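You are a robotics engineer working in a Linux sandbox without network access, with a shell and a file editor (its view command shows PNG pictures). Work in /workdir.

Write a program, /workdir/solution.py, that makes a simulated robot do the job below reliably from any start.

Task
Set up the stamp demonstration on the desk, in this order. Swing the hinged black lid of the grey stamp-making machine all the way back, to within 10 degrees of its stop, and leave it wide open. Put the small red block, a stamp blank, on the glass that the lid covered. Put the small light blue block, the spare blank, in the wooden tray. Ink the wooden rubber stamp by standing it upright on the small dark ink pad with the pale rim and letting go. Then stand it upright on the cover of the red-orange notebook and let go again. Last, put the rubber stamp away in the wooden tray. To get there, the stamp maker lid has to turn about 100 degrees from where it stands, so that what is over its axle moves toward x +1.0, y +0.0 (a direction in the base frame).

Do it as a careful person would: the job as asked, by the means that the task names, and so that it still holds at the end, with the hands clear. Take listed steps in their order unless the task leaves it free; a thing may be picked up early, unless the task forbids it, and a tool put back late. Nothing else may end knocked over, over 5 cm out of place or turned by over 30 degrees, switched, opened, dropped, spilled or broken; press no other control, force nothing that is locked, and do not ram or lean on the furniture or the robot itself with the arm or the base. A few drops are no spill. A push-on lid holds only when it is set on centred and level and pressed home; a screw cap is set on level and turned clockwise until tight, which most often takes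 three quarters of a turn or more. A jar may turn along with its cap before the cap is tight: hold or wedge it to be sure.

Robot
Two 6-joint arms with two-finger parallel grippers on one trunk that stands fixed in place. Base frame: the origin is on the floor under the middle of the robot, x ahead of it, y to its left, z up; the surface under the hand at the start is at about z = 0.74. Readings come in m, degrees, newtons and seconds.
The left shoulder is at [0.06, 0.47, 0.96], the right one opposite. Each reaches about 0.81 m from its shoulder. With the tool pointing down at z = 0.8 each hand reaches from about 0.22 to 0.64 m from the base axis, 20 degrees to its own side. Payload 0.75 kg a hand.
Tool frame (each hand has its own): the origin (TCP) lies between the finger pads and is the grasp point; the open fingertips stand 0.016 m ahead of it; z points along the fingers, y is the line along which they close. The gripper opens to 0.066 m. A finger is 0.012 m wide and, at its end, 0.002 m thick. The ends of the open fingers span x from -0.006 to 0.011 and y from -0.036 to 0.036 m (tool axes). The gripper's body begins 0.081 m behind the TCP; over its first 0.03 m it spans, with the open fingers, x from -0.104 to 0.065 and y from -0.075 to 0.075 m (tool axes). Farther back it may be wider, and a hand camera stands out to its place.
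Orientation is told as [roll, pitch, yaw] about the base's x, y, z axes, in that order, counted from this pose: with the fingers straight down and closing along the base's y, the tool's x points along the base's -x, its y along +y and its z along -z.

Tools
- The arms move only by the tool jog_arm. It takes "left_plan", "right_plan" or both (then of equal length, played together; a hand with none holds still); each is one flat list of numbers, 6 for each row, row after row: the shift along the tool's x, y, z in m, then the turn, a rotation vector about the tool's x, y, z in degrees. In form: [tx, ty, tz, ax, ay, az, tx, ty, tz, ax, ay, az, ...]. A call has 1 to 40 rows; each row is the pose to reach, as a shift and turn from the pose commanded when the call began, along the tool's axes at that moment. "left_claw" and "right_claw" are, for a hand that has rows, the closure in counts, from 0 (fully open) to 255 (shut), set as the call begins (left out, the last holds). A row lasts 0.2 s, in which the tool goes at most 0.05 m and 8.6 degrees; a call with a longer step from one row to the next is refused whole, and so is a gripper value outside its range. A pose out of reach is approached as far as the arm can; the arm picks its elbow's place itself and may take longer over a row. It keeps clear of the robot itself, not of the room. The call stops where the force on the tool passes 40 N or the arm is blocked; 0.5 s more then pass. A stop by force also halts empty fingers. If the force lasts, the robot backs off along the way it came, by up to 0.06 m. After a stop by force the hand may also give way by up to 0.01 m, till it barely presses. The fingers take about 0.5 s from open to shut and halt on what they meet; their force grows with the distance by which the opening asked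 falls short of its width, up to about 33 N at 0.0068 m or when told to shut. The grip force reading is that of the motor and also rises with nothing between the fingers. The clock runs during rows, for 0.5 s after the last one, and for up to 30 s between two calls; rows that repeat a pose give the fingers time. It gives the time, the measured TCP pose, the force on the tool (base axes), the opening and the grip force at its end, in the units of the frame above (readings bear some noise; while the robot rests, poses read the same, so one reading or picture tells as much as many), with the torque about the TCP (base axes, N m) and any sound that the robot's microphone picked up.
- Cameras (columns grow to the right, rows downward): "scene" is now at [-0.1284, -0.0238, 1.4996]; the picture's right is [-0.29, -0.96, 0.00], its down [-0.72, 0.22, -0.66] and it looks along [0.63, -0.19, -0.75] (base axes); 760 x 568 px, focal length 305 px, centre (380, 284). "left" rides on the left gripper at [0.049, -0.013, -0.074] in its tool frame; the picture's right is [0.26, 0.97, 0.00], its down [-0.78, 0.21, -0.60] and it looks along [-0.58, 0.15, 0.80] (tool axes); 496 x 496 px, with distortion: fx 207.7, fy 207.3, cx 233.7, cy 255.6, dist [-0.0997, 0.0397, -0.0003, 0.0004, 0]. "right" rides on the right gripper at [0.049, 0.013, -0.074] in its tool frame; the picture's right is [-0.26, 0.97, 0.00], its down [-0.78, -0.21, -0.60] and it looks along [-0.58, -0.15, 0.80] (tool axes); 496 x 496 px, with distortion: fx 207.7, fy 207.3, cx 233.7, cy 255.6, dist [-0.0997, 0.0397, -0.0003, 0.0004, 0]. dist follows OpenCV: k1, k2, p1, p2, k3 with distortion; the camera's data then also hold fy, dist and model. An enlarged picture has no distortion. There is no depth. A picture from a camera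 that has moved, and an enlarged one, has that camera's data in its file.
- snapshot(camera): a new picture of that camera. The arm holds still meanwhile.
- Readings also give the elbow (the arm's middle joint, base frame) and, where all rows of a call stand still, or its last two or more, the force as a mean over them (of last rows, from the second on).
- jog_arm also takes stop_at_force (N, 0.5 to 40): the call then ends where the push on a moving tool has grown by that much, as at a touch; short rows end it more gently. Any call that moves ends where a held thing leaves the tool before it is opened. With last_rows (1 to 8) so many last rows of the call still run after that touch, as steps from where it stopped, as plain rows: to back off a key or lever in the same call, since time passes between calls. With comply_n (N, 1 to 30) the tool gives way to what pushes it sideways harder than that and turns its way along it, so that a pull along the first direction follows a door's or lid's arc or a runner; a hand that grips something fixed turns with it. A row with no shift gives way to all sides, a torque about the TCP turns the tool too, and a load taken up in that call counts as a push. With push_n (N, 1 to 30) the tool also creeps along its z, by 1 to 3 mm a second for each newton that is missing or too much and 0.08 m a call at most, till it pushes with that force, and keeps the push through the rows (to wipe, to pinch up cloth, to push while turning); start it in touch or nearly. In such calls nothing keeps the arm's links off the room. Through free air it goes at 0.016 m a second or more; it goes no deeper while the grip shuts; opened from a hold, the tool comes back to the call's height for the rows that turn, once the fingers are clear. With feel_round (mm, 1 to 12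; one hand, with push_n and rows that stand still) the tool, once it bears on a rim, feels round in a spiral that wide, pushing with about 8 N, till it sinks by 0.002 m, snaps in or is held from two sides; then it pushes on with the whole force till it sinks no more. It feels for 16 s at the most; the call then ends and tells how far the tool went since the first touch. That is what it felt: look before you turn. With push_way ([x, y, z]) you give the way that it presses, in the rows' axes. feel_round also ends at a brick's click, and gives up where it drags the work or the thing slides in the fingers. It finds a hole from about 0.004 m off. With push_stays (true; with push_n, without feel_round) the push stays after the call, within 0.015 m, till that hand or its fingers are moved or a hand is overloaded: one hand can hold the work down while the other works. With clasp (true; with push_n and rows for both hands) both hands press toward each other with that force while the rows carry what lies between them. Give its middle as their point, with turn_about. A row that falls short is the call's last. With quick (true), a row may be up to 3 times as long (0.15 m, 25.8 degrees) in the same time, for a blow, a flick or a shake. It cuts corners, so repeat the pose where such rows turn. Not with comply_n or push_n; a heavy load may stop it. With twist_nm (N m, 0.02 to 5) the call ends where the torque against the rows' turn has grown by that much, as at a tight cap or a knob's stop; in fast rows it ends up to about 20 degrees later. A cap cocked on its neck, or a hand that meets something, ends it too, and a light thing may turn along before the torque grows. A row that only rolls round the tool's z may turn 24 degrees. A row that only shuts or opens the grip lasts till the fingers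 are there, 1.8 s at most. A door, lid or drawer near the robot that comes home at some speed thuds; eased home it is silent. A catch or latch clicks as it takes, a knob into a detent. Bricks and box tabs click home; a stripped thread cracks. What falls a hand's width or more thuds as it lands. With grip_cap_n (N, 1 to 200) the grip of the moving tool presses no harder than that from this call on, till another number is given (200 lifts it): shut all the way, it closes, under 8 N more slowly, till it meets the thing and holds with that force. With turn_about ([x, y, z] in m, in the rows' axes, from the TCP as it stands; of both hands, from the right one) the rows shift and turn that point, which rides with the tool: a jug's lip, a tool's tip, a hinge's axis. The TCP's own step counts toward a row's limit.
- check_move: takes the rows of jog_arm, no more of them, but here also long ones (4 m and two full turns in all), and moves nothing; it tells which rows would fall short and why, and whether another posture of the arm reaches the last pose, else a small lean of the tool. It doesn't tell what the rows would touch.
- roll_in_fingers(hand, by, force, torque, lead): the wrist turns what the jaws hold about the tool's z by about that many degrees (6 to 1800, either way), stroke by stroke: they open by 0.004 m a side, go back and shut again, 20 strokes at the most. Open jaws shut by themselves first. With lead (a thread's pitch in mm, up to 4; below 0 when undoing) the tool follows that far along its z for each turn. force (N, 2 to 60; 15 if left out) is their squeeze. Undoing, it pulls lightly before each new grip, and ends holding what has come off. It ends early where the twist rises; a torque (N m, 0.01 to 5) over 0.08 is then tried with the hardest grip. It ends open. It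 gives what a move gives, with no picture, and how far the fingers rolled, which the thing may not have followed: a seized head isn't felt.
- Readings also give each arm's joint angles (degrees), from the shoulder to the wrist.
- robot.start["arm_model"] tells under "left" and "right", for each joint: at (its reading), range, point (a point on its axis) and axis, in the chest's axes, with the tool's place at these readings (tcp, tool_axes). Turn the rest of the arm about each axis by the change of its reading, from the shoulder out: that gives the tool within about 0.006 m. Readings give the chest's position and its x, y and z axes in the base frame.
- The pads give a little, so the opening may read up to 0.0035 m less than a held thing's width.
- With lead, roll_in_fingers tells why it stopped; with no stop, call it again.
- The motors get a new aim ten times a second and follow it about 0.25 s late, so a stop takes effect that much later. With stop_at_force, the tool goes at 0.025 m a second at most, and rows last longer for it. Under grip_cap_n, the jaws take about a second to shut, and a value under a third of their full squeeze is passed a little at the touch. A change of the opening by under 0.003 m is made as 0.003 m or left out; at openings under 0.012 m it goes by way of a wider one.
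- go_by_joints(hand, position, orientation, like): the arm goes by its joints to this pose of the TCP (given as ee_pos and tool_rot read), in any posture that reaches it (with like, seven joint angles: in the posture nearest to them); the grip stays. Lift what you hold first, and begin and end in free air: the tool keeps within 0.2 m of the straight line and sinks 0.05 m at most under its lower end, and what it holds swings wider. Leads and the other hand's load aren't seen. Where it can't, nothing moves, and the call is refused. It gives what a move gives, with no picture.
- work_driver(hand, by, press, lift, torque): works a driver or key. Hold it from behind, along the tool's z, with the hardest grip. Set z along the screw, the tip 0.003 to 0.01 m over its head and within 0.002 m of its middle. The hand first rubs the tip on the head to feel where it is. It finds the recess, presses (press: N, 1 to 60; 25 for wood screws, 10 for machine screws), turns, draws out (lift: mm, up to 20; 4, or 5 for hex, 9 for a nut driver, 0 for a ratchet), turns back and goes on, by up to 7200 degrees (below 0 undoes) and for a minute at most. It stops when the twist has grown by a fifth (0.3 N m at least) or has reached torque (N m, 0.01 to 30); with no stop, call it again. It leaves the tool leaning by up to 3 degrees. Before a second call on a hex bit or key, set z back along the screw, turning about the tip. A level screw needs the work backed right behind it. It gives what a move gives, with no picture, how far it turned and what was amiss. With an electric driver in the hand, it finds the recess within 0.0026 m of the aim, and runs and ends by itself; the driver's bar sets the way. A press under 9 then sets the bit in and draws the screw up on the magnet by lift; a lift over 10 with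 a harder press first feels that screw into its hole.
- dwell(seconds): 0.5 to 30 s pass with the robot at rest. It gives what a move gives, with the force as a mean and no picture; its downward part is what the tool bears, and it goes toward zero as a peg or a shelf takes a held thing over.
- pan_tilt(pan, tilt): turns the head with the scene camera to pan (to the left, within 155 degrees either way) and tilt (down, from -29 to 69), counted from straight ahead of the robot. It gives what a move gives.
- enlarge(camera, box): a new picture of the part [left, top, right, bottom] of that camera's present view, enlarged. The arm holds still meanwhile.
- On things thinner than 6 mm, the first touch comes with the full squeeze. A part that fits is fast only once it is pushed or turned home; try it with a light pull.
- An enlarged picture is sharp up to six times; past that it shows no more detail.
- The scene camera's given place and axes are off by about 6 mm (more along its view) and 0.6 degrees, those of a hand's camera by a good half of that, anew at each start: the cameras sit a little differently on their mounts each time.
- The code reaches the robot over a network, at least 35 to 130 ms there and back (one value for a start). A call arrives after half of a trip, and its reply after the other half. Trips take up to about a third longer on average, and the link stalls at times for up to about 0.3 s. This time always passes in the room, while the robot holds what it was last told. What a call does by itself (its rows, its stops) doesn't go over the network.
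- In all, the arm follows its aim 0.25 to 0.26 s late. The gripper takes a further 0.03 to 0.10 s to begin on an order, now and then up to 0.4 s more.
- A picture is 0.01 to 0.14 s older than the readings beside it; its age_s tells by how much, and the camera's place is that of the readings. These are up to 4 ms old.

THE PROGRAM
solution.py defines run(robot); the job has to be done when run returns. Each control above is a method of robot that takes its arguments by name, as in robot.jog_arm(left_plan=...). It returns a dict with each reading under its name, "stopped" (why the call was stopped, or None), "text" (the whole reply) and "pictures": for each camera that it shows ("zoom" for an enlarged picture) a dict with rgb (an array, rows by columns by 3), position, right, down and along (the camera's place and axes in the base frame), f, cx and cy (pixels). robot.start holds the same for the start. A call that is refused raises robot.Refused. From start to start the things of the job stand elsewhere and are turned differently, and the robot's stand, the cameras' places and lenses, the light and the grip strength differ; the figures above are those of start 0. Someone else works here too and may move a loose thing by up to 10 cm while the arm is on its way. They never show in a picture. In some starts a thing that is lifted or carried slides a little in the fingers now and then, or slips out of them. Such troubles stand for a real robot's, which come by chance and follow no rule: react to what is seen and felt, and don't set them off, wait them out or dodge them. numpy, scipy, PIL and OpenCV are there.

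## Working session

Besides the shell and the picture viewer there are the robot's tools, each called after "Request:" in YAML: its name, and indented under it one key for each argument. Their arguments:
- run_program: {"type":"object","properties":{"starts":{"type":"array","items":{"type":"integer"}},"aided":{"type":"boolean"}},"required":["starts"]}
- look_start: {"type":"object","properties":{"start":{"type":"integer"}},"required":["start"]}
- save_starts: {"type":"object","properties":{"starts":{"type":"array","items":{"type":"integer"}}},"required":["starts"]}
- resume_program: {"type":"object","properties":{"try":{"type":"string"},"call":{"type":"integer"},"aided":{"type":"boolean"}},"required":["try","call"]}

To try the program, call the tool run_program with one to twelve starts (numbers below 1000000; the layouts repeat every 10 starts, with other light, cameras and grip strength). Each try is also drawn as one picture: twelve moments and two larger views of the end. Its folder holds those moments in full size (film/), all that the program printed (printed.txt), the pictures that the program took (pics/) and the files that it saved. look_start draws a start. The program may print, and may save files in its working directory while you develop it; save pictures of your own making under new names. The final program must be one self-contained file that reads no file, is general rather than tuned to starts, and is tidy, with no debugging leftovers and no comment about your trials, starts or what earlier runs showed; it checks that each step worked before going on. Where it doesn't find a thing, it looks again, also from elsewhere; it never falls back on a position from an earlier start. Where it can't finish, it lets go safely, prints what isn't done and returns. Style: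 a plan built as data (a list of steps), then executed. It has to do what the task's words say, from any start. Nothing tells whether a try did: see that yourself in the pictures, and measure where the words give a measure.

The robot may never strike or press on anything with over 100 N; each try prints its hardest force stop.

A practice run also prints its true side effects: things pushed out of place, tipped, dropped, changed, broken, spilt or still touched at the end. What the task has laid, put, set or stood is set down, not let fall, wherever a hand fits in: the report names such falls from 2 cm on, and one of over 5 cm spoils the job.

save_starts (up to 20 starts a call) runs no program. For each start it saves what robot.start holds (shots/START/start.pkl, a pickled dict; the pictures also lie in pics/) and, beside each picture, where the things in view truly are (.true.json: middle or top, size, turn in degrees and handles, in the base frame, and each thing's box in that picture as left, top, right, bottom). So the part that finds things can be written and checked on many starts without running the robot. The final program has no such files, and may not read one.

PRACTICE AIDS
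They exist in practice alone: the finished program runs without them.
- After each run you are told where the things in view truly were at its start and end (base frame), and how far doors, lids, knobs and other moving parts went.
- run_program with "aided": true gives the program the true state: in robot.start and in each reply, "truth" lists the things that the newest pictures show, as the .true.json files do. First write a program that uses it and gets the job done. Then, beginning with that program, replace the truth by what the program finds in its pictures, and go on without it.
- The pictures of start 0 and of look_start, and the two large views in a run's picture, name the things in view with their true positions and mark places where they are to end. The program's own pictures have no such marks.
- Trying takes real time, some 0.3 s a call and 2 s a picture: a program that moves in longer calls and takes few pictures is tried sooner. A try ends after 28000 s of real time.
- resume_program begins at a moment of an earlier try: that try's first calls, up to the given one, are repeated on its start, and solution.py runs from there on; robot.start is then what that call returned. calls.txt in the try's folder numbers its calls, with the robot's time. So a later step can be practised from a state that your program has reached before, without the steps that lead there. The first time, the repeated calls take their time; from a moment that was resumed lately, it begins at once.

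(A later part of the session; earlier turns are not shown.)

```bash
cd /workdir; ls -la . src dev runs; cat src/a_geometry.py src/b_things.py
```

```text
.:
total 68
drwxr-xr-x  9 agent agent  4096 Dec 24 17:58 .
drwxr-xr-x 22 root  root   4096 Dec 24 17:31 ..
drwxr-xr-x  2 agent agent  4096 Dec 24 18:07 dev
drwxr-xr-x  2 agent agent  4096 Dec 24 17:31 pics
drwxr-xr-x  8 agent agent  4096 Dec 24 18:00 runs
drwxr-xr-x 22 agent agent  4096 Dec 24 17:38 shots
-rw-r--r--  1 agent agent 31301 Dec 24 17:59 solution.py
drwxr-xr-x  2 agent agent  4096 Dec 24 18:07 src
drwxr-xr-x  3 agent agent  4096 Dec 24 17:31 start0
drwxr-xr-x  2 agent agent  4096 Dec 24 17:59 tmp

dev:
total 72
drwxr-xr-x 2 agent agent 4096 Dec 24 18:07 .
drwxr-xr-x 9 agent agent 4096 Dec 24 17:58 ..
-rw-r--r-- 1 agent agent 7577 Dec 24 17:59 aided_world.py
-rw-r--r-- 1 agent agent 2863 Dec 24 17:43 base0.py
-rw-r--r-- 1 agent agent 2498 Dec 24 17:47 cal1.py
-rw-r--r-- 1 agent agent  688 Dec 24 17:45 col.py
-rw-r--r-- 1 agent agent 2012 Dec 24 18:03 col2.py
-rw-r--r-- 1 agent agent 1041 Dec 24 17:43 exp1.py
-rw-r--r-- 1 agent agent 1789 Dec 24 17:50 exp2.py
-rw-r--r-- 1 agent agent 1514 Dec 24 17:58 fake.py
-rw-r--r-- 1 agent agent 1135 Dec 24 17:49 kin0.py
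-rw-r--r-- 1 agent agent 2960 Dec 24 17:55 meas.py
-rw-r--r-- 1 agent agent 3053 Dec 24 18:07 replay.py
-rw-r--r-- 1 agent agent  400 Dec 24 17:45 sheet.py
-rw-r--r-- 1 agent agent  429 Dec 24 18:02 show.py
-rw-r--r-- 1 agent agent  677 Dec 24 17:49 t.py
-rw-r--r-- 1 agent agent 3974 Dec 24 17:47 vis0.py

runs:
total 32
drwxr-xr-x 8 agent agent 4096 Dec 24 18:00 .
drwxr-xr-x 9 agent agent 4096 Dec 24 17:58 ..
drwxr-xr-x 4 agent agent 4096 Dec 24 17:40 002_start0
drwxr-xr-x 4 agent agent 4096 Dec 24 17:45 003_start0
drwxr-xr-x 4 agent agent 4096 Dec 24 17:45 003_start10
drwxr-xr-x 4 agent agent 4096 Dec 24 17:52 004_start0
drwxr-xr-x 4 agent agent 4096 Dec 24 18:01 005_start0
drwxr-xr-x 4 agent agent 4096 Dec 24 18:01 005_start9

src:
total 72
drwxr-xr-x 2 agent agent  4096 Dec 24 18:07 .
drwxr-xr-x 9 agent agent  4096 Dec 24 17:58 ..
-rw-r--r-- 1 agent agent  5636 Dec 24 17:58 a_geometry.py
-rw-r--r-- 1 agent agent  6764 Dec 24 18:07 b_things.py
-rw-r--r-- 1 agent agent 13090 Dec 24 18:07 c_vision.py
-rw-r--r-- 1 agent agent 13414 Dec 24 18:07 c_world.py
-rw-r--r-- 1 agent agent  8091 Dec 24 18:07 d_planner.py
-rw-r--r-- 1 agent agent  4271 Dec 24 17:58 e_motion.py
"""Sets up the stamp demonstration on the desk.

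The job is the list of steps in PLAN.  Things are found by fitting their outlines to the
pictures; the same fits calibrate the arms and the cameras.  Poses are 4 x 4 matrices in the
base frame, lengths are in metres and angles in degrees unless a name says otherwise.
"""
import itertools
from dataclasses import dataclass, field

import cv2
import numpy as np
from scipy.spatial.transform import Rotation

DESK = 0.74
UP = np.array([0.0, 0.0, 1.0])


class Trouble(Exception):
    """An attempt did not work out; the step may be tried again."""


# ----------------------------------------------------------------------------- poses

def shift(x=0.0, y=0.0, z=0.0):
    pose = np.eye(4)
    pose[:3, 3] = x, y, z
    return pose


def turn(axis, degrees):
    """Turn about "x", "y" or "z"; an array of angles gives an array of poses."""
    angle = np.radians(degrees)
    i, j = {"x": (1, 2), "y": (2, 0), "z": (0, 1)}[axis]
    pose = np.tile(np.eye(4), np.shape(angle) + (1, 1))
    pose[..., i, i] = pose[..., j, j] = np.cos(angle)
    pose[..., j, i] = np.sin(angle)
    pose[..., i, j] = -np.sin(angle)
    return pose


def nudge(step):
    """The pose for a shift and a rotation vector (radians), six numbers in all."""
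    pose = shift(*step[:3])
    pose[:3, :3] = cv2.Rodrigues(np.array(step[3:], float))[0]
    return pose


def step_between(start, end):
    """The inverse of nudge: the step from one pose to another, in the axes of the first."""
    pose = invert(start) @ end
    return np.r_[pose[:3, 3], Rotation.from_matrix(pose[:3, :3]).as_rotvec()]


def invert(pose):
    return np.linalg.inv(pose)


def carry(pose, points):
    return points @ np.swapaxes(pose[..., :3, :3], -1, -2) + pose[..., None, :3, 3]


def moved(pose, vector):
    pose = pose.copy()
    pose[..., :3, 3] += vector
    return pose


def distance(a, b):
    return float(np.linalg.norm(a[:3, 3] - b[:3, 3]))


def unit(vector):
    return vector / np.linalg.norm(vector, axis=-1, keepdims=True)


def line(start, end, pace, swing=6.0):
    """Poses along the straight way to end, at most pace and swing apart."""
    step = step_between(start, end)
    count = max(np.linalg.norm(step[:3]) / pace, np.degrees(np.linalg.norm(step[3:])) / swing)
    count = max(1, int(np.ceil(count)))
    return [start @ nudge(step * i / count) for i in range(1, count + 1)]


POINTING_DOWN = turn("y", 180)


# ----------------------------------------------------------------------------- the robot's build

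SHOULDERS = {"left": shift(0.06, 0.47, 0.96), "right": shift(0.06, -0.47, 0.96)}
UPPER_ARM, FOREARM, HAND_LENGTH, ELBOW_KINK = 0.3059, 0.3, 0.1998, 11.31
FULL_GAP = 0.066

# The joints stay within these bounds, which keep the elbow bent and the wrist off its
# singular line, and cost more the nearer they come to them.
JOINT_LOW = np.array([-120.0, -70.0, 22.0, -135.0, 14.0, -163.0])
JOINT_HIGH = np.array([120.0, 65.0, 165.0, 135.0, 118.0, 163.0])
JOINT_EASE = np.array([10.0, 12.0, 22.0, 50.0, 20.0, 25.0])


def links(side, joints):
    """The poses of the elbow and of the tool."""
    q = np.moveaxis(np.asarray(joints, float), -1, 0)
    upper = SHOULDERS[side] @ turn("z", q[0]) @ turn("y", q[1] + ELBOW_KINK)
    elbow = upper @ shift(z=UPPER_ARM) @ turn("y", q[2] - ELBOW_KINK - 90)
    wrist = elbow @ shift(FOREARM) @ turn("x", q[3]) @ turn("y", q[4]) @ turn("x", q[5])
    return elbow, wrist @ turn("y", 90) @ shift(z=HAND_LENGTH)


def joints_for(side, tool):
    """The joint angles for tool poses; NaN where they are out of reach."""
    reach = tool[..., :3, 3] - HAND_LENGTH * tool[..., :3, 2] - SHOULDERS[side][:3, 3]
    far = np.linalg.norm(reach, axis=-1)
    with np.errstate(invalid="ignore"):
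        rise = np.arccos((UPPER_ARM**2 + far**2 - FOREARM**2) / (2 * UPPER_ARM * far))
        bend = np.arccos((far**2 - UPPER_ARM**2 - FOREARM**2) / (2 * UPPER_ARM * FOREARM))
    waist = np.degrees(np.arctan2(reach[..., 1], reach[..., 0]))
    shoulder = 90 - ELBOW_KINK - np.degrees(np.arcsin(reach[..., 2] / far) + rise)
    elbow = ELBOW_KINK + np.degrees(bend)
    w = turn("y", 90 - shoulder - elbow) @ turn("z", -waist) @ tool @ turn("y", -90)
    wrist = np.degrees([np.arctan2(w[..., 1, 0], -w[..., 2, 0]),
                        np.arccos(np.clip(w[..., 0, 0], -1, 1)),
                        np.arctan2(w[..., 0, 1], w[..., 0, 2])])
    return np.stack([waist, shoulder, elbow, *wrist], -1)


def strain(joints):
    """The cost of postures: 0 when comfortable, infinite when out of bounds."""
    room = np.minimum(joints - JOINT_LOW, JOINT_HIGH - joints)
    cost = (np.clip(1 - room / JOINT_EASE, 0, None) ** 2).sum(-1)
    return np.where((room >= 0).all(-1), cost, np.inf)


def finger_balls(gap):
    """Balls (x, y, z, radius) that fill the two fingers, in the tool frame."""
    rows = [(0.0025, 0.004, 0.012, 0.004), (0.001, 0.007, 0.002, 0.005), (0, 0.010, -0.009, 0.007),
            (0, 0.013, -0.023, 0.010), (0, 0.015, -0.042, 0.013), (0, 0.013, -0.064, 0.014)]
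    return np.array([(middle + i * half, j * (gap / 2 + radius - 0.001), z, radius)
                     for middle, half, z, radius in rows for i in (-1, 1) for j in (-1, 1)])


HAND_BALLS = np.array(
    [(x, y, -0.096, 0.017) for x in (-0.016, 0.016) for y in (-0.061, -0.037, -0.012, 0.012, 0.037, 0.061)]
    + [(0.049, y, -0.076, 0.017) for y in (-0.013, 0.013)]
    + [(-0.088, 0, -0.122, 0.032), (-0.045, 0, -0.125, 0.028), (0, 0, -0.135, 0.032),
       (0, 0, -0.17, 0.036), (0, 0, -0.2, 0.036)])
FOREARM_BALLS = np.array([(x, 0, 0, 0.04) for x in np.linspace(0.05, 0.26, 5)])


# ----------------------------------------------------------------------------- the things

@dataclass
class Solid:
    """A box that the arms keep clear of; one that is not opaque is just a margin."""
    pose: np.ndarray
    half: np.ndarray
    opaque: bool = True

    @classmethod
    def spanning(cls, xs, ys, zs, opaque=True):
        low, high = np.transpose([xs, ys, zs])
        return cls(shift(*(low + high) / 2), (high - low) / 2, opaque)

    def at(self, pose):
        return Solid(pose @ self.pose, self.half, self.opaque)

    def gap_to(self, points):
        out = np.abs((points - self.pose[:3, 3]) @ self.pose[:3, :3]) - self.half
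        return np.linalg.norm(np.maximum(out, 0), axis=-1) + np.minimum(out.max(-1), 0)

    def corners(self):
        return carry(self.pose, box_points(*np.c_[-self.half, self.half]))


def box_points(xs, ys, zs, rounding=0.0):
    """Points whose hull is a box, with rounded edges if asked."""
    low, high = np.transpose([xs, ys, zs])
    signs = np.array(list(itertools.product((-1, 1), repeat=3)))
    bulges = unit(np.array(list(itertools.product((0.0, 1.0), repeat=3))[1:]))
    reach = (high - low) / 2 - rounding + rounding * bulges
    return np.unique(((low + high) / 2 + signs[:, None] * reach).reshape(-1, 3), axis=0)


def lathe_points(*profile):
    """Points whose hull is the solid turned from (radius, height) pairs."""
    angles = np.radians(np.arange(0, 360, 22.5))
    return np.array([(r * np.cos(a), r * np.sin(a), z) for r, z in profile for a in angles])


def both(half):
    return -half, half


@dataclass
class Patch:
    """A piece of a thing that shows in one colour: a union of convex hulls."""
    colour: str
    hulls: list
    facing: tuple = None


@dataclass
class Thing:
    """A thing's build, in a frame whose origin is the middle of its foot."""
    patches: list
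    solids: list
    balls: np.ndarray = None
    grasps: list = field(default_factory=list)
    width: float = 0.0
    symmetry: int = 180
    rests: tuple = (np.eye(4),)


def blank_grasps():
    """(tool pose in the blank's frame, cost): across its narrow sides, leaning if need be."""
    return [(shift(0, 0, 0.025 + abs(lean) * 1.5e-4) @ turn("z", flip + skew) @ turn("x", lean)
             @ turn("y", pitch) @ POINTING_DOWN,
             (pitch / 60) ** 2 + (lean / 15) ** 2 + (skew / 14) ** 2)
            for flip in (0, 180) for pitch in range(-50, 51, 10)
            for lean in (0, -8, 8, -16, 16, -24, 24) for skew in (0, -10, 10)]


def stamp_grasps():
    """(tool pose in the stamp's frame, cost): on its knob, from any side."""
    return [(shift(0, 0, 0.058) @ turn("z", around) @ turn("y", pitch) @ POINTING_DOWN,
             (pitch / 50) ** 2)
            for around in range(0, 360, 15) for pitch in range(-60, 31, 10)]


def blank(colour):
    return Thing(
        [Patch(colour, [box_points(both(0.031), both(0.017), (0.008, 0.038), 0.005)])],
        [Solid.spanning(both(0.031), both(0.017), (0, 0.038))],
        np.array([(x, y, z, 0.008) for x in (-0.024, -0.008, 0.008, 0.024)
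                  for y in both(0.01) for z in (0.008, 0.03)]),
        blank_grasps(), 0.034)


# The stamp maker's front faces its own -x.  The lid is given in the machine's frame when shut.
HINGE = shift(0.093, 0, 0.15)
LID_STOP = 100.0
LID_BAR = shift(-0.085, 0, 0.129)
GLASS = shift(0.009, 0, 0.092)
LID_SOLIDS = [Solid.spanning((-0.057, 0.093), both(0.07), (0.143, 0.15)),
              Solid.spanning((-0.057, -0.052), both(0.07), (0.092, 0.15)),
              Solid.spanning((-0.057, 0.093), (-0.07, -0.065), (0.092, 0.15)),
              Solid.spanning((-0.057, 0.093), (0.065, 0.07), (0.092, 0.15)),
              Solid.spanning((-0.091, -0.057), both(0.042), (0.123, 0.135), opaque=False)]
SHUT_LID_PATCHES = [Patch("darker", [box_points((-0.057, -0.057), both(0.07), (0.092, 0.15))], (-1, 0, 0))]
GLASS_HALF = np.array([0.049, 0.0545])
GLASS_PATCH = Patch("lighter", [carry(GLASS, box_points(*map(both, GLASS_HALF), (0, 0)))], (0, 0, 1))
TRAY_INSIDE, TRAY_FLOOR = np.array([0.094, 0.0415]), 0.005
PAD_TOP = 0.015
COVER, COVER_TOP = np.array([0.045, 0.07]), 0.008

THINGS = {
    "stamp maker": Thing(
        [Patch("yellow", [box_points((-0.098, -0.082), (-0.101, -0.075), (0.091, 0.098), 0.001)]),
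         Patch("lighter", [box_points((0.004, 0.054), (0.076, 0.107), (0.0905, 0.0905))], (0, 0, 1)),
         Patch("lighter", [box_points((-0.12, -0.12), (-0.011, 0.099), (0.0195, 0.032))], (-1, 0, 0)),
         Patch("darker", [box_points((-0.12, -0.12), (-0.0935, -0.0277), (0.047, 0.072))], (-1, 0, 0))],
        [Solid.spanning(both(0.12), both(0.11), (0, 0.09)),
         Solid.spanning((0.093, 0.11), both(0.07), (0.09, 0.15)),
         Solid.spanning((-0.102, -0.078), (-0.105, -0.071), (0.09, 0.104), opaque=False),
         Solid.spanning((0.0, 0.05), (0.078, 0.106), (0.09, 0.13), opaque=False)],
        symmetry=360),
    "red blank": blank("red"),
    "blue blank": blank("blue"),
    "rubber stamp": Thing(
        [Patch("brown", [box_points(both(0.032), both(0.017), (0.004, 0.022), 0.003),
                         lathe_points((0.007, 0.022), (0.008, 0.045)),
                         lathe_points((0.008, 0.045), (0.015, 0.06), (0.011, 0.074))])],
        [Solid.spanning(both(0.032), both(0.017), (0, 0.022)),
         Solid.spanning(both(0.013), both(0.013), (0.022, 0.074))],
        np.array([(x, y, 0.009, 0.009) for x in (-0.024, -0.008, 0.008, 0.024) for y in both(0.009)]
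                 + [(0, 0, 0.06, 0.015)]),
        stamp_grasps(), 0.03),
    "tray": Thing(
        [Patch("tan", [box_points(both(0.1), both(0.0475), (0, 0.025), 0.002)])],
        [Solid.spanning(both(0.1), ys, (0, 0.025)) for ys in ((-0.0475, -0.0415), (0.0415, 0.0475))]
        + [Solid.spanning(xs, both(0.0475), (0, 0.025)) for xs in ((-0.1, -0.094), (0.094, 0.1))]),
    "ink pad": Thing(
        [Patch("darker", [box_points(both(0.0385), both(0.026), (PAD_TOP, PAD_TOP))], (0, 0, 1))],
        [Solid.spanning(both(0.0425), both(0.03), (0, PAD_TOP))]),
    "notebook": Thing(
        [Patch("orange", [box_points(both(COVER[0]), both(COVER[1]), (0.007, COVER_TOP))])],
        [Solid.spanning(both(COVER[0]), both(COVER[1]), (0, COVER_TOP))]),
}
SURE_FIRST = ["notebook", "tray", "stamp maker", "red blank", "rubber stamp", "blue blank", "ink pad"]
TOPS = [("stamp maker", GLASS, GLASS_HALF),
        ("stamp maker", shift(z=0.09), np.array([0.12, 0.11])),
        ("ink pad", shift(z=PAD_TOP), np.array([0.0425, 0.03])),
        ("notebook", shift(z=COVER_TOP), COVER),
        ("tray", shift(z=TRAY_FLOOR), TRAY_INSIDE)]
DESK_SOLID = Solid.spanning((0.0, 1.5), (-1.0, 1.5), (DESK - 0.1, DESK))
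ROBOT_BOARD = Solid.spanning((-0.3, 0.18), both(0.62), (DESK, 0.84))
```

```bash
cd /workdir; cat src/c_vision.py src/c_world.py
```

```text
# ----------------------------------------------------------------------------- seeing

# colour: (hue, its leeway, the chroma below which it counts as faint)
HUES = {"red": (25, 6, 12), "orange": (37, 5, 12), "brown": (50, 5, 10), "tan": (58, 6, 10),
        "yellow": (68, 6, 10), "blue": (-132, 14, 5)}


class View:
    """A picture without distortion, its colours measured against the picture's own greys."""

    def __init__(self, picture):
        self.read_pose = shift(*picture["position"])
        axes = np.column_stack([picture["right"], picture["down"], picture["along"]])
        self.read_pose[:3, :3] = Rotation.from_matrix(axes).as_matrix()
        self.focal, self.centre = picture["f"], np.array([picture["cx"], picture["cy"]], float)
        rgb = picture["rgb"].astype(np.float32)
        self.valid = np.ones(rgb.shape[:2], np.float32)
        if "dist" in picture:
            rgb = self.straighten(rgb, picture)
        self.valid = cv2.erode(self.valid, np.ones((7, 7)), borderValue=0)
        red, green, blue = cv2.split(cv2.GaussianBlur(rgb, (0, 0), 0.7))
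        self.light = (red + green + blue) / 3
        self.tint = self.against_grey(red - green + 1j * ((red + green) / 2 - blue))
        self.tones = {}

    def straighten(self, rgb, picture, border=25):
        lens = np.array([[self.focal, 0, picture["cx"]], [0, picture["fy"], picture["cy"]], [0, 0, 1]])
        self.centre = self.centre + border
        plain = np.array([[self.focal, 0, self.centre[0]], [0, self.focal, self.centre[1]], [0, 0, 1]])
        size = (rgb.shape[1] + 2 * border, rgb.shape[0] + 2 * border)
        maps = cv2.initUndistortRectifyMap(lens, np.array(picture["dist"]), None, plain, size, cv2.CV_32FC1)
        self.valid = cv2.remap(self.valid, *maps, cv2.INTER_NEAREST)
        return cv2.remap(rgb, *maps, cv2.INTER_CUBIC, borderMode=cv2.BORDER_REPLICATE)

    def against_grey(self, tint):
        """Take off the colour cast, which changes with brightness."""
        light, sample = self.light[::4, ::4].ravel() / 255, tint[::4, ::4].ravel()
        grey = np.abs(sample + 3 + 8j) < 30
        for leeway in (15, 9, 6):
            curve = np.polyfit(light[grey], sample[grey], 2)
            grey = np.abs(sample - np.polyval(curve, light)) < leeway
        return tint - np.polyval(curve, np.clip(self.light / 255, *np.percentile(light[grey], (1, 99))))

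    def tone(self, colour):
        """An image that is higher inside a patch of that colour than around it."""
        if colour not in self.tones:
            if colour in HUES:
                hue, leeway, _ = HUES[colour]
                tint = self.tint * np.exp(-1j * np.radians(hue))
                off = np.maximum(np.abs(tint.imag) - 1, 0) / np.maximum(tint.real, 1e-3)
                tone = np.maximum(tint.real, 0) / (1 + np.minimum(off / np.radians(leeway), 99) ** 4)
            else:
                tone = self.light if colour == "lighter" else -self.light
            self.tones[colour] = tone.astype(np.float32)
        return self.tones[colour]

    def contrast(self, colour, inner, outer):
        """How clearly tones inside and outside make an edge of that colour, from 0 to 1."""
        faint, clear = (HUES[colour][2], 0.55) if colour in HUES else (20, 0.13)
        return np.clip((inner - outer) / (np.abs(inner) + np.abs(outer) + faint) / clear, 0, 1)

    def pixels(self, points):
        """Where points of the camera's frame show."""
        return self.centre + self.focal * points[..., :2] / np.maximum(points[..., 2:], 1e-3)

    def shows(self, pixels):
        return read_at(self.valid, pixels) > 0.5


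def read_at(image, pixels):
    spots = np.clip(pixels, -9, 9999).astype(np.float32).reshape(-1, pixels.shape[-2], 2)
    return cv2.remap(image, spots, None, cv2.INTER_LINEAR).reshape(pixels.shape[:-1])


@dataclass
class Screen:
    """What may hide a thing from a camera: boxes, and balls for the arms (base frame)."""
    camera: np.ndarray
    solids: list
    balls: np.ndarray

    def hides(self, points):
        """Which of these points of the camera's frame lie behind something."""
        eye, rays = self.camera[:3, 3], points @ self.camera[:3, :3].T
        length = np.linalg.norm(rays, axis=1)
        rays = rays / length[:, None]
        centres = self.balls[:, :3] - eye
        along = rays @ centres.T
        miss = (centres**2).sum(1) - along**2 - self.balls[:, 3] ** 2
        hidden = ((miss < 0) & (along > 0) & (along < length[:, None] + 0.004)).any(1)
        for solid in self.solids:
            axes = solid.pose[:3, :3]
            start, way = (eye - solid.pose[:3, 3]) @ axes, rays @ axes + 1e-12
            cuts = (np.array([-1, 1])[:, None, None] * (solid.half - 0.001) - start) / way
            enter, leave = cuts.min(0).max(1), cuts.max(0).min(1)
            hidden |= (enter < leave) & (enter > 0) & (enter < length - 0.003)
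        return hidden


def hull_edge(view, pose, hull, count):
    """Points evenly along the outline of a hull, and the outline's outward normals."""
    flat = view.pixels(carry(pose, hull))
    ring = cv2.convexHull(flat.astype(np.float32), returnPoints=False)[:, 0]
    sides = flat[np.roll(ring, -1)] - flat[ring]
    lengths = np.linalg.norm(sides, axis=1) + 1e-9
    normals = sides[:, ::-1] * (1, -1) / lengths[:, None]
    ends = np.cumsum(lengths)
    count = int(np.clip(ends[-1] / 3, 1, count))
    marks = (np.arange(count) + 0.5) * ends[-1] / count
    side = np.searchsorted(ends, marks)
    rest = ((ends[side] - marks) / lengths[side])[:, None]
    points = hull[ring][side] * rest + hull[np.roll(ring, -1)][side] * (1 - rest)
    return points, normals[side], (normals, (normals * flat[ring]).sum(1))


@dataclass
class Outline:
    """The part of a thing's outline that a camera should see; points are in the thing's frame."""
    points: np.ndarray
    normals: np.ndarray
    colours: np.ndarray
    share: float

    @classmethod
    def of(cls, view, pose, patches, screen, count=70):
        """The outline of the patches at a pose in the camera's frame."""
        points, normals, colours, total = [np.zeros((0, 3))], [np.zeros((0, 2))], [], 1
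        for patch in patches:
            seen = carry(pose, patch.hulls[0])
            if seen[:, 2].min() < 0.015:
                total += count
                continue
            if patch.facing is not None and unit(seen.mean(0)) @ pose[:3, :3] @ patch.facing > -0.2:
                continue
            edges = [hull_edge(view, pose, hull, count) for hull in patch.hulls]
            for own, (spots, outward, _) in enumerate(edges):
                seen = carry(pose, spots)
                flat = view.pixels(seen)
                keep = np.ones(len(spots), bool)
                for other, (_, _, (sides, levels)) in enumerate(edges):
                    if other != own:
                        keep &= (flat @ sides.T - levels).max(1) > 1.5
                total += keep.sum()
                keep &= view.shows(flat) & ~screen.hides(seen)
                points.append(spots[keep])
                normals.append(outward[keep])
                colours += [patch.colour] * keep.sum()
        return cls(np.vstack(points), np.vstack(normals), np.array(colours), len(colours) / total)

    def usable(self):
        return len(self.points) >= 14 and self.share >= 0.2

    def best_shift(self, view, pixels, radius):
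        """(score, shift in pixels) at which the outline lies best on the picture's edges."""
        stride = max(1.0, radius / 12)
        steps = np.arange(-12, 13)[np.abs(np.arange(-12, 13)) * stride <= radius + 0.5] * stride
        shifts = np.stack(np.meshgrid(steps, steps), -1).reshape(-1, 1, 2)
        score = np.zeros(len(shifts))
        for colour in set(self.colours):
            own = self.colours == colour
            spots, across = pixels[own] + shifts, self.normals[own] * (1.2 + 0.6 * stride)
            tone = view.tone(colour)
            edge = view.contrast(colour, read_at(tone, spots - across), read_at(tone, spots + across))
            score += (edge * view.shows(spots)).sum(1) / len(pixels)
        best = np.argmax(score * (1 - 0.1 * (shifts[:, 0] ** 2).sum(1) / radius**2))
        return score[best], shifts[best, 0]

    def edges(self, view, pixels, radius):
        """For each point, the nearest good edge along its normal: (pixel, clearness)."""
        marks = np.arange(-2 * int(radius) - 6, 2 * int(radius) + 7) / 2
        spots = pixels[:, None] + marks[:, None] * self.normals[:, None]
        found, clear = np.zeros(len(pixels)), np.zeros(len(pixels))
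        for colour in set(self.colours):
            own = self.colours == colour
            tone = read_at(view.tone(colour), spots[own])
            slope = tone[:, 2:-6] + tone[:, 3:-5] - tone[:, 5:-3] - tone[:, 6:-2]
            before, at, after = slope[:, :-2], slope[:, 1:-1], slope[:, 2:]
            edge = view.contrast(colour, tone[:, :-10], tone[:, 10:]) * (at >= before) * (at >= after)
            edge *= (at > 0.3 * (tone[:, :-10] - tone[:, 10:])) * view.shows(spots[own][:, 5:-5])
            pick = np.arange(own.sum()), (edge * np.exp(-0.7 * (marks[5:-5] / radius) ** 2)).argmax(1)
            bend = np.minimum(before[pick] - 2 * at[pick] + after[pick], -1e-6)
            found[own] = marks[5:-5][pick[1]] + 0.25 * np.clip((before - after)[pick] / bend, -1, 1)
            clear[own] = edge[pick]
        return pixels + found[:, None] * self.normals, clear


def pixel_slopes(view, pose, points):
    """How the pixels of points move with a nudge of the pose: n x 2 x 6."""
    seen = carry(pose, points)
    by_point = np.concatenate([np.tile(np.eye(2), (len(seen), 1, 1)), -seen[:, :2, None] / seen[:, 2:, None]], 2)
    by_point = view.focal / seen[:, 2:, None] * by_point @ pose[:3, :3]
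    return np.concatenate([by_point, np.cross(points[:, None], by_point)], 2)


@dataclass
class Fit:
    """A thing's pose in a picture, as a step from the expected one."""
    step: np.ndarray
    spread: np.ndarray
    support: float
    share: float
    surprise: float


def fit_outline(view, pose, spread, patches, screen):
    """Fit the patches to the picture, from an expected pose (camera frame) and its covariance."""
    outline = Outline.of(view, pose, patches, screen)
    if not outline.usable():
        return None
    slopes = pixel_slopes(view, pose, outline.points)
    doubt = np.sqrt(np.einsum("nij,jk,nik->n", slopes, spread, slopes).mean())
    pixels = view.pixels(carry(pose, outline.points))
    _, offset = outline.best_shift(view, pixels, np.clip(2.5 * doubt, 3, 45))
    pixel = max(1.0, 0.0007 * view.focal / np.linalg.norm(pose[:3, 3]))

    # The seventh unknown is how far blur moves all edges outward, in pixels.
    prior = np.diag(np.full(7, 1 / 0.35**2))
    prior[:6, :6] = np.linalg.inv(spread)
    step = np.zeros(7)
    for radius in np.clip(doubt * np.array([1.0, 0.7, 0.4, 0.2, 0, 0]), 2.5 * pixel, 14 * pixel):
        found, clear = outline.edges(view, pixels + offset, radius)
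        weight = (clear > 0.3) * clear * min(1, 16 / len(clear)) / (0.6 * pixel) ** 2
        miss = ((found - pixels - offset) * outline.normals).sum(1)
        for _ in range(3):
            trust = weight / (1 + (miss / (0.45 * radius)) ** 2) ** 2
            now = pose @ nudge(step[:6])
            slopes = np.einsum("ni,nij->nj", outline.normals, pixel_slopes(view, now, outline.points))
            slopes = np.c_[slopes, np.ones(len(slopes))]
            miss = ((found - view.pixels(carry(now, outline.points))) * outline.normals).sum(1) - step[6]
            sureness = prior + slopes.T @ (slopes * trust[:, None])
            change = np.linalg.solve(sureness, slopes.T @ (trust * miss) - prior @ step)
            step, miss = step + change, miss - slopes @ change
        support = np.mean((clear > 0.3) * np.exp(-0.5 * (miss / (1.2 * pixel)) ** 4))
        now = pose @ nudge(step[:6])
        outline, offset = Outline.of(view, now, patches, screen), 0
        if not outline.usable():
            return None
        pixels = view.pixels(carry(now, outline.points))
    return Fit(step[:6], np.linalg.inv(sureness)[:6, :6], support, outline.share, step @ prior @ step)


def blobs(view, camera, colour, size, height):
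    """Places on a level plane where the picture has a spot of that colour and size, the best first."""
    cell = 0.004
    xs, ys = np.meshgrid(np.arange(0.12, 1.0, cell), np.arange(-0.68, 0.6, cell))
    places = np.stack([xs, ys, np.full_like(xs, height)], -1)
    pixels = view.pixels(carry(invert(camera), places))
    shown = view.shows(pixels).astype(np.float32)
    tone = read_at(view.tone(colour), pixels)
    near, wide = (cv2.GaussianBlur(tone * shown, (0, 0), size * k / cell)
                  / (cv2.GaussianBlur(shown, (0, 0), size * k / cell) + 1e-6) for k in (0.3, 0.8))
    merit = (near - wide) / (HUES[colour][2] if colour in HUES else 0.2 * np.abs(wide) + 1e-6) * shown
    peaks = (merit > 0.25) & (merit == cv2.dilate(merit, np.ones((9, 9))))
    return places[peaks][np.argsort(-merit[peaks])]


# ----------------------------------------------------------------------------- what is known

def variances(shifts, turns):
    """A covariance for a nudge, from its spread in metres and in degrees."""
    return np.diag(np.r_[np.broadcast_to(shifts, 3), np.radians(np.broadcast_to(turns, 3))] ** 2)


HEAD_ERROR = variances((0.004, 0.004, 0.007), 0.5)
MOUNT_ERROR = variances(0.0025, 0.35)
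JOINT_ERROR = np.diag(np.radians([1.5, 1.5, 1.5, 3.5, 2.0, 2.0]) ** 2)
HAND_PLAY = variances(0.002, 0.5)
IN_FINGERS = variances((0.004, 0.0015, 0.004), (4, 8, 4))


def on_surface(pose, shifts, degrees):
    """The covariance of a thing that rests on a level surface, in its own axes."""
    axes = np.kron(np.eye(2), pose[:3, :3])
    return axes.T @ variances((shifts, shifts, 0.0004), (0.3, 0.3, degrees)) @ axes


class World:
    """The things' poses and the errors of arms and cameras, kept in one Kalman filter.

    Each entry of the state has six numbers: joint offsets (radians) or a nudge of a pose.
    A held thing's pose is kept in the frame of the tool that holds it.
    """

    def __init__(self, robot):
        self.robot, self.readings = robot, robot.start
        errors = {"scene": HEAD_ERROR}
        for side in SHOULDERS:
            errors.update({side: MOUNT_ERROR, f"{side} joints": JOINT_ERROR, f"{side} play": HAND_PLAY})
        self.slot = {key: slice(6 * i, 6 * i + 6) for i, key in enumerate([*errors, *THINGS])}
        self.state = np.zeros(6 * len(self.slot))
        self.spread = np.zeros((len(self.state), len(self.state)))
        for key, error in errors.items():
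            self.forget(key, error)
        self.poses, self.holder, self.lid = {}, {}, 0.0
        self.last_look = {side: self.read_tool(side) for side in SHOULDERS}
        self.mounts = {side: invert(self.read_tool(side)) @ View(robot.start["pictures"][side]).read_pose
                       for side in SHOULDERS}

    def forget(self, key, spread):
        slot = self.slot[key]
        self.spread[slot, :] = self.spread[:, slot] = self.state[slot] = 0
        self.spread[slot, slot] = spread

    def loosen(self, key, spread):
        self.spread[self.slot[key], self.slot[key]] += spread

    # the arms

    def read_tool(self, side):
        pose = shift(*self.readings[f"{side}_ee_pos"])
        pose[:3, :3] = Rotation.from_euler("xyz", self.readings[f"{side}_tool_rot"], degrees=True).as_matrix()
        return pose @ POINTING_DOWN

    def true_tool(self, side, reading, state):
        joints = joints_for(side, reading) + np.degrees(state[self.slot[f"{side} joints"]])
        return links(side, joints)[1] @ nudge(state[self.slot[f"{side} play"]])

    def tool(self, side):
        return self.true_tool(side, self.read_tool(side), self.state)

    def reading_for(self, side, tool):
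        """What the arm reads when its tool truly has that pose."""
        joints = joints_for(side, tool @ invert(nudge(self.state[self.slot[f"{side} play"]])))
        if np.isnan(joints).any():
            raise Trouble(f"out of the {side} arm's reach")
        return links(side, joints - np.degrees(self.state[self.slot[f"{side} joints"]]))[1]

    def arm_balls(self, side):
        tool = self.tool(side)
        fingers = finger_balls(self.readings[f"{side}_finger_gap"])
        fingers = np.vstack([fingers, fingers * (0, 1, 1, 1)]) + (0, 0, 0, 0.002)
        elbow = links(side, joints_for(side, tool))[0]
        return [np.c_[carry(pose, balls[:, :3]), balls[:, 3]]
                for pose, balls in ((tool, fingers), (tool, HAND_BALLS), (elbow, FOREARM_BALLS))]

    # the things

    def pose(self, name):
        return self.tool(self.holder[name]) @ self.poses[name] if name in self.holder else self.poses[name]

    def held_by(self, side):
        return next((name for name, holder in self.holder.items() if holder == side), None)

    def lid_pose(self, angle):
        return self.poses["stamp maker"] @ HINGE @ turn("y", angle) @ invert(HINGE)

    def solids(self, *but):
        solids = [solid.at(self.pose(name)) for name in self.poses if name not in but
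                  for solid in THINGS[name].solids]
        if "stamp maker" in self.poses:
            solids += [solid.at(self.lid_pose(self.lid)) for solid in LID_SOLIDS]
        return solids

    def obstacles(self, name, pose):
        """The solids around a thing at that pose, and those that lie no higher than its foot."""
        foot = THINGS[name].solids[0].at(pose).corners()[:, 2].min()
        around, below = [], []
        for solid in [DESK_SOLID, ROBOT_BOARD] + self.solids(name):
            (below if solid.corners()[:, 2].max() < foot + 0.004 else around).append(solid)
        return around, below

    def surfaces(self, name):
        """(pose, half size) of the level tops that the thing may rest on, the highest first."""
        tops = [(self.poses[other] @ pose, half) for other, pose, half in TOPS
                if other in self.poses and THINGS[name].grasps]
        return tops + [(shift(z=DESK), np.array([np.inf, np.inf]))]

    def patches(self, name):
        if name != "stamp maker":
            return THINGS[name].patches
        return THINGS[name].patches + (SHUT_LID_PATCHES if self.lid == 0 else [GLASS_PATCH])

    # looking

    def camera_pose(self, camera, view, state):
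        error = nudge(state[self.slot[camera]])
        if camera == "scene":
            return view.read_pose @ error
        mount = self.mounts[camera]
        return self.true_tool(camera, view.read_pose @ invert(mount), state) @ mount @ error

    def screen(self, camera, view, name):
        own = () if name == "stamp maker" else (name,)
        solids = [solid for solid in [ROBOT_BOARD] + self.solids(*own) if solid.opaque]
        balls = [part for side in SHOULDERS for part in self.arm_balls(side)[:1 if side == camera else 3]]
        return Screen(self.camera_pose(camera, view, self.state), solids, np.vstack(balls))

    def expect(self, camera, view, name, pose):
        """The thing's pose in the camera's frame, and how that changes with the state."""
        def seen(state):
            own = pose @ nudge(state[self.slot[name]])
            if self.holder.get(name) == camera:
                return invert(self.mounts[camera] @ nudge(state[self.slot[camera]])) @ own
            if name in self.holder:
                own = self.true_tool(self.holder[name], self.read_tool(self.holder[name]), state) @ own
            return invert(self.camera_pose(camera, view, state)) @ own

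        expected, slopes = seen(self.state), np.zeros((6, len(self.state)))
        for key, slot in self.slot.items():
            if key == name or key.split()[0] in (camera, self.holder.get(name)):
                for i in range(slot.start, slot.stop):
                    state = self.state.copy()
                    state[i] += 1e-5
                    slopes[:, i] = step_between(expected, seen(state)) / 1e-5
        return expected, slopes

    def learn(self, slopes, expected_spread, fit):
        gain = self.spread @ slopes.T @ np.linalg.inv(expected_spread)
        self.state += gain @ fit.step
        self.spread -= gain @ (expected_spread - fit.spread) @ gain.T
        for name in self.poses:
            self.poses[name] = self.poses[name] @ nudge(self.state[self.slot[name]])
            self.state[self.slot[name]] = 0

    def track(self, camera, view, name):
        """Refine a thing's pose.  True if it is there, False if it is not, None if that does not show."""
        screen, patches = self.screen(camera, view, name), self.patches(name)
        if not Outline.of(view, invert(screen.camera) @ self.pose(name), patches, screen).usable():
            return None
        expected, slopes = self.expect(camera, view, name, self.poses[name])
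        spread = slopes @ self.spread @ slopes.T + variances(0.0004, 0.3)
        fit = fit_outline(view, expected, spread, patches, screen)
        self.note(camera, view, name, expected, fit)  # DEV
        if fit is None:
            return None
        if fit.support > 0.55 and fit.surprise < 30:
            self.learn(slopes, spread, fit)
            return True
        return False if fit.share > 0.4 else None

    def guesses(self, camera, view, name, near, within):
        """Poses at which the picture may show the thing, the likeliest first."""
        thing, screen = THINGS[name], self.screen(camera, view, name)
        eye, to_camera = screen.camera[:3, 3], invert(screen.camera)
        mark = np.vstack(thing.patches[0].hulls)
        size, middle = np.ptp(mark, axis=0)[:2].mean(), (mark.min(0) + mark.max(0)) / 2
        guesses, places = [], 0
        for blob in blobs(view, screen.camera, thing.patches[0].colour, size, DESK + middle[2]):
            for top, half in self.surfaces(name):
                spot = eye + (blob - eye) * (top[2, 3] + middle[2] - eye[2]) / (blob - eye)[2]
                if (np.abs(carry(invert(top), spot[None])[0, :2]) < half).all():
                    break
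            hidden = screen.hides(carry(to_camera, (spot + 0.01 * unit(eye - spot))[None]))[0]
            if hidden or near is not None and np.linalg.norm((spot - near)[:2]) > within:
                continue
            for rest, angle in itertools.product(thing.rests, range(0, thing.symmetry, 12)):
                pose = shift(z=top[2, 3]) @ turn("z", angle) @ rest
                ray = spot - eye
                centre = carry(pose, middle[None])[0]
                pose = moved(pose, eye + ray * (centre[2] - eye[2]) / ray[2] - centre)
                outline = Outline.of(view, to_camera @ pose, self.patches(name), screen, 24)
                if outline.usable():
                    pixels = view.pixels(carry(to_camera @ pose, outline.points))
                    radius = 0.3 * size * view.focal / np.linalg.norm(ray)
                    score, offset = outline.best_shift(view, pixels, radius)
                    aside = screen.camera[:3, :2] @ offset / view.focal * (ray @ screen.camera[:3, 2])
                    aside -= (ray + aside) * aside[2] / (ray + aside)[2]
                    guesses.append((score * outline.share ** 0.3, moved(pose, aside)))
            places += 1
            if places == 6:
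                break
        return [pose for score, pose in sorted(guesses, key=lambda guess: -guess[0]) if score > 0.25]

    def search(self, camera, view, name, near=None, within=0.16):
        """Look for a thing all over the picture, or near a point; True if it was found."""
        screen, slot, best = self.screen(camera, view, name), self.slot[name], None
        for pose in self.guesses(camera, view, name, near, within)[:6]:
            expected, slopes = self.expect(camera, view, name, pose)
            loose, others = on_surface(pose, 0.02, 10), slopes.copy()
            others[:, slot] = 0
            spread = others @ self.spread @ others.T + loose + variances(0.0004, 0.3)
            fit = fit_outline(view, expected, spread, self.patches(name), screen)
            if fit and fit.support > 0.68 and fit.share > 0.45 and fit.surprise < 20:
                merit = fit.support + 0.2 * fit.share - 0.01 * fit.surprise
                if best is None or merit > best[0]:
                    best = merit, pose, loose, slopes, spread, fit, expected
        self.note(camera, view, name + " (search)", best and best[6], best and best[5])  # DEV
        if best is None:
            return False
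        _, self.poses[name], loose, slopes, spread, fit, _ = best
        self.forget(name, loose)
        self.learn(slopes, spread, fit)
        return True

    def observe(self, camera, view, wanted=()):
        """Bring all that the picture shows up to date; gives what track gave for each thing."""
        if camera in SHOULDERS:
            self.allow_play(camera)
        found = {}
        for name in THINGS:
            if name in self.holder:
                self.loosen(name, IN_FINGERS)
            elif name in self.poses and name != "stamp maker":
                self.loosen(name, on_surface(self.poses[name], 0.0005, 0.5))
        for name in sorted(self.poses, key=SURE_FIRST.index):
            found[name] = self.track(camera, view, name)
        for name in SURE_FIRST:
            if name in self.holder or found.get(name):
                continue
            if name not in self.poses:
                found[name] = self.search(camera, view, name) or None
            elif name in wanted or found[name] is False and name != "stamp maker":
                found[name] = self.search(camera, view, name, self.poses[name][:3, 3]) or found[name]
        return found

    def allow_play(self, side):
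        """The farther an arm has gone since its last look, the less its play is known."""
        step = step_between(self.last_look[side], self.read_tool(side))
        self.last_look[side] = self.read_tool(side)
        kept = np.exp(-0.05 - np.linalg.norm(step[:3]) / 0.15 - np.linalg.norm(step[3:]) / 0.7)
        slot = self.slot[f"{side} play"]
        self.state[slot] *= kept
        self.spread[slot, :] *= kept
        self.spread[:, slot] *= kept
        self.loosen(f"{side} play", (1 - kept**2) * HAND_PLAY)

    def note(self, camera, view, name, expected, fit):  # DEV
        if not hasattr(self, "notes"): self.notes = []  # DEV
        self.notes.append((name, expected, fit, self.screen(camera, view, name.split(" (")[0])))  # DEV
```

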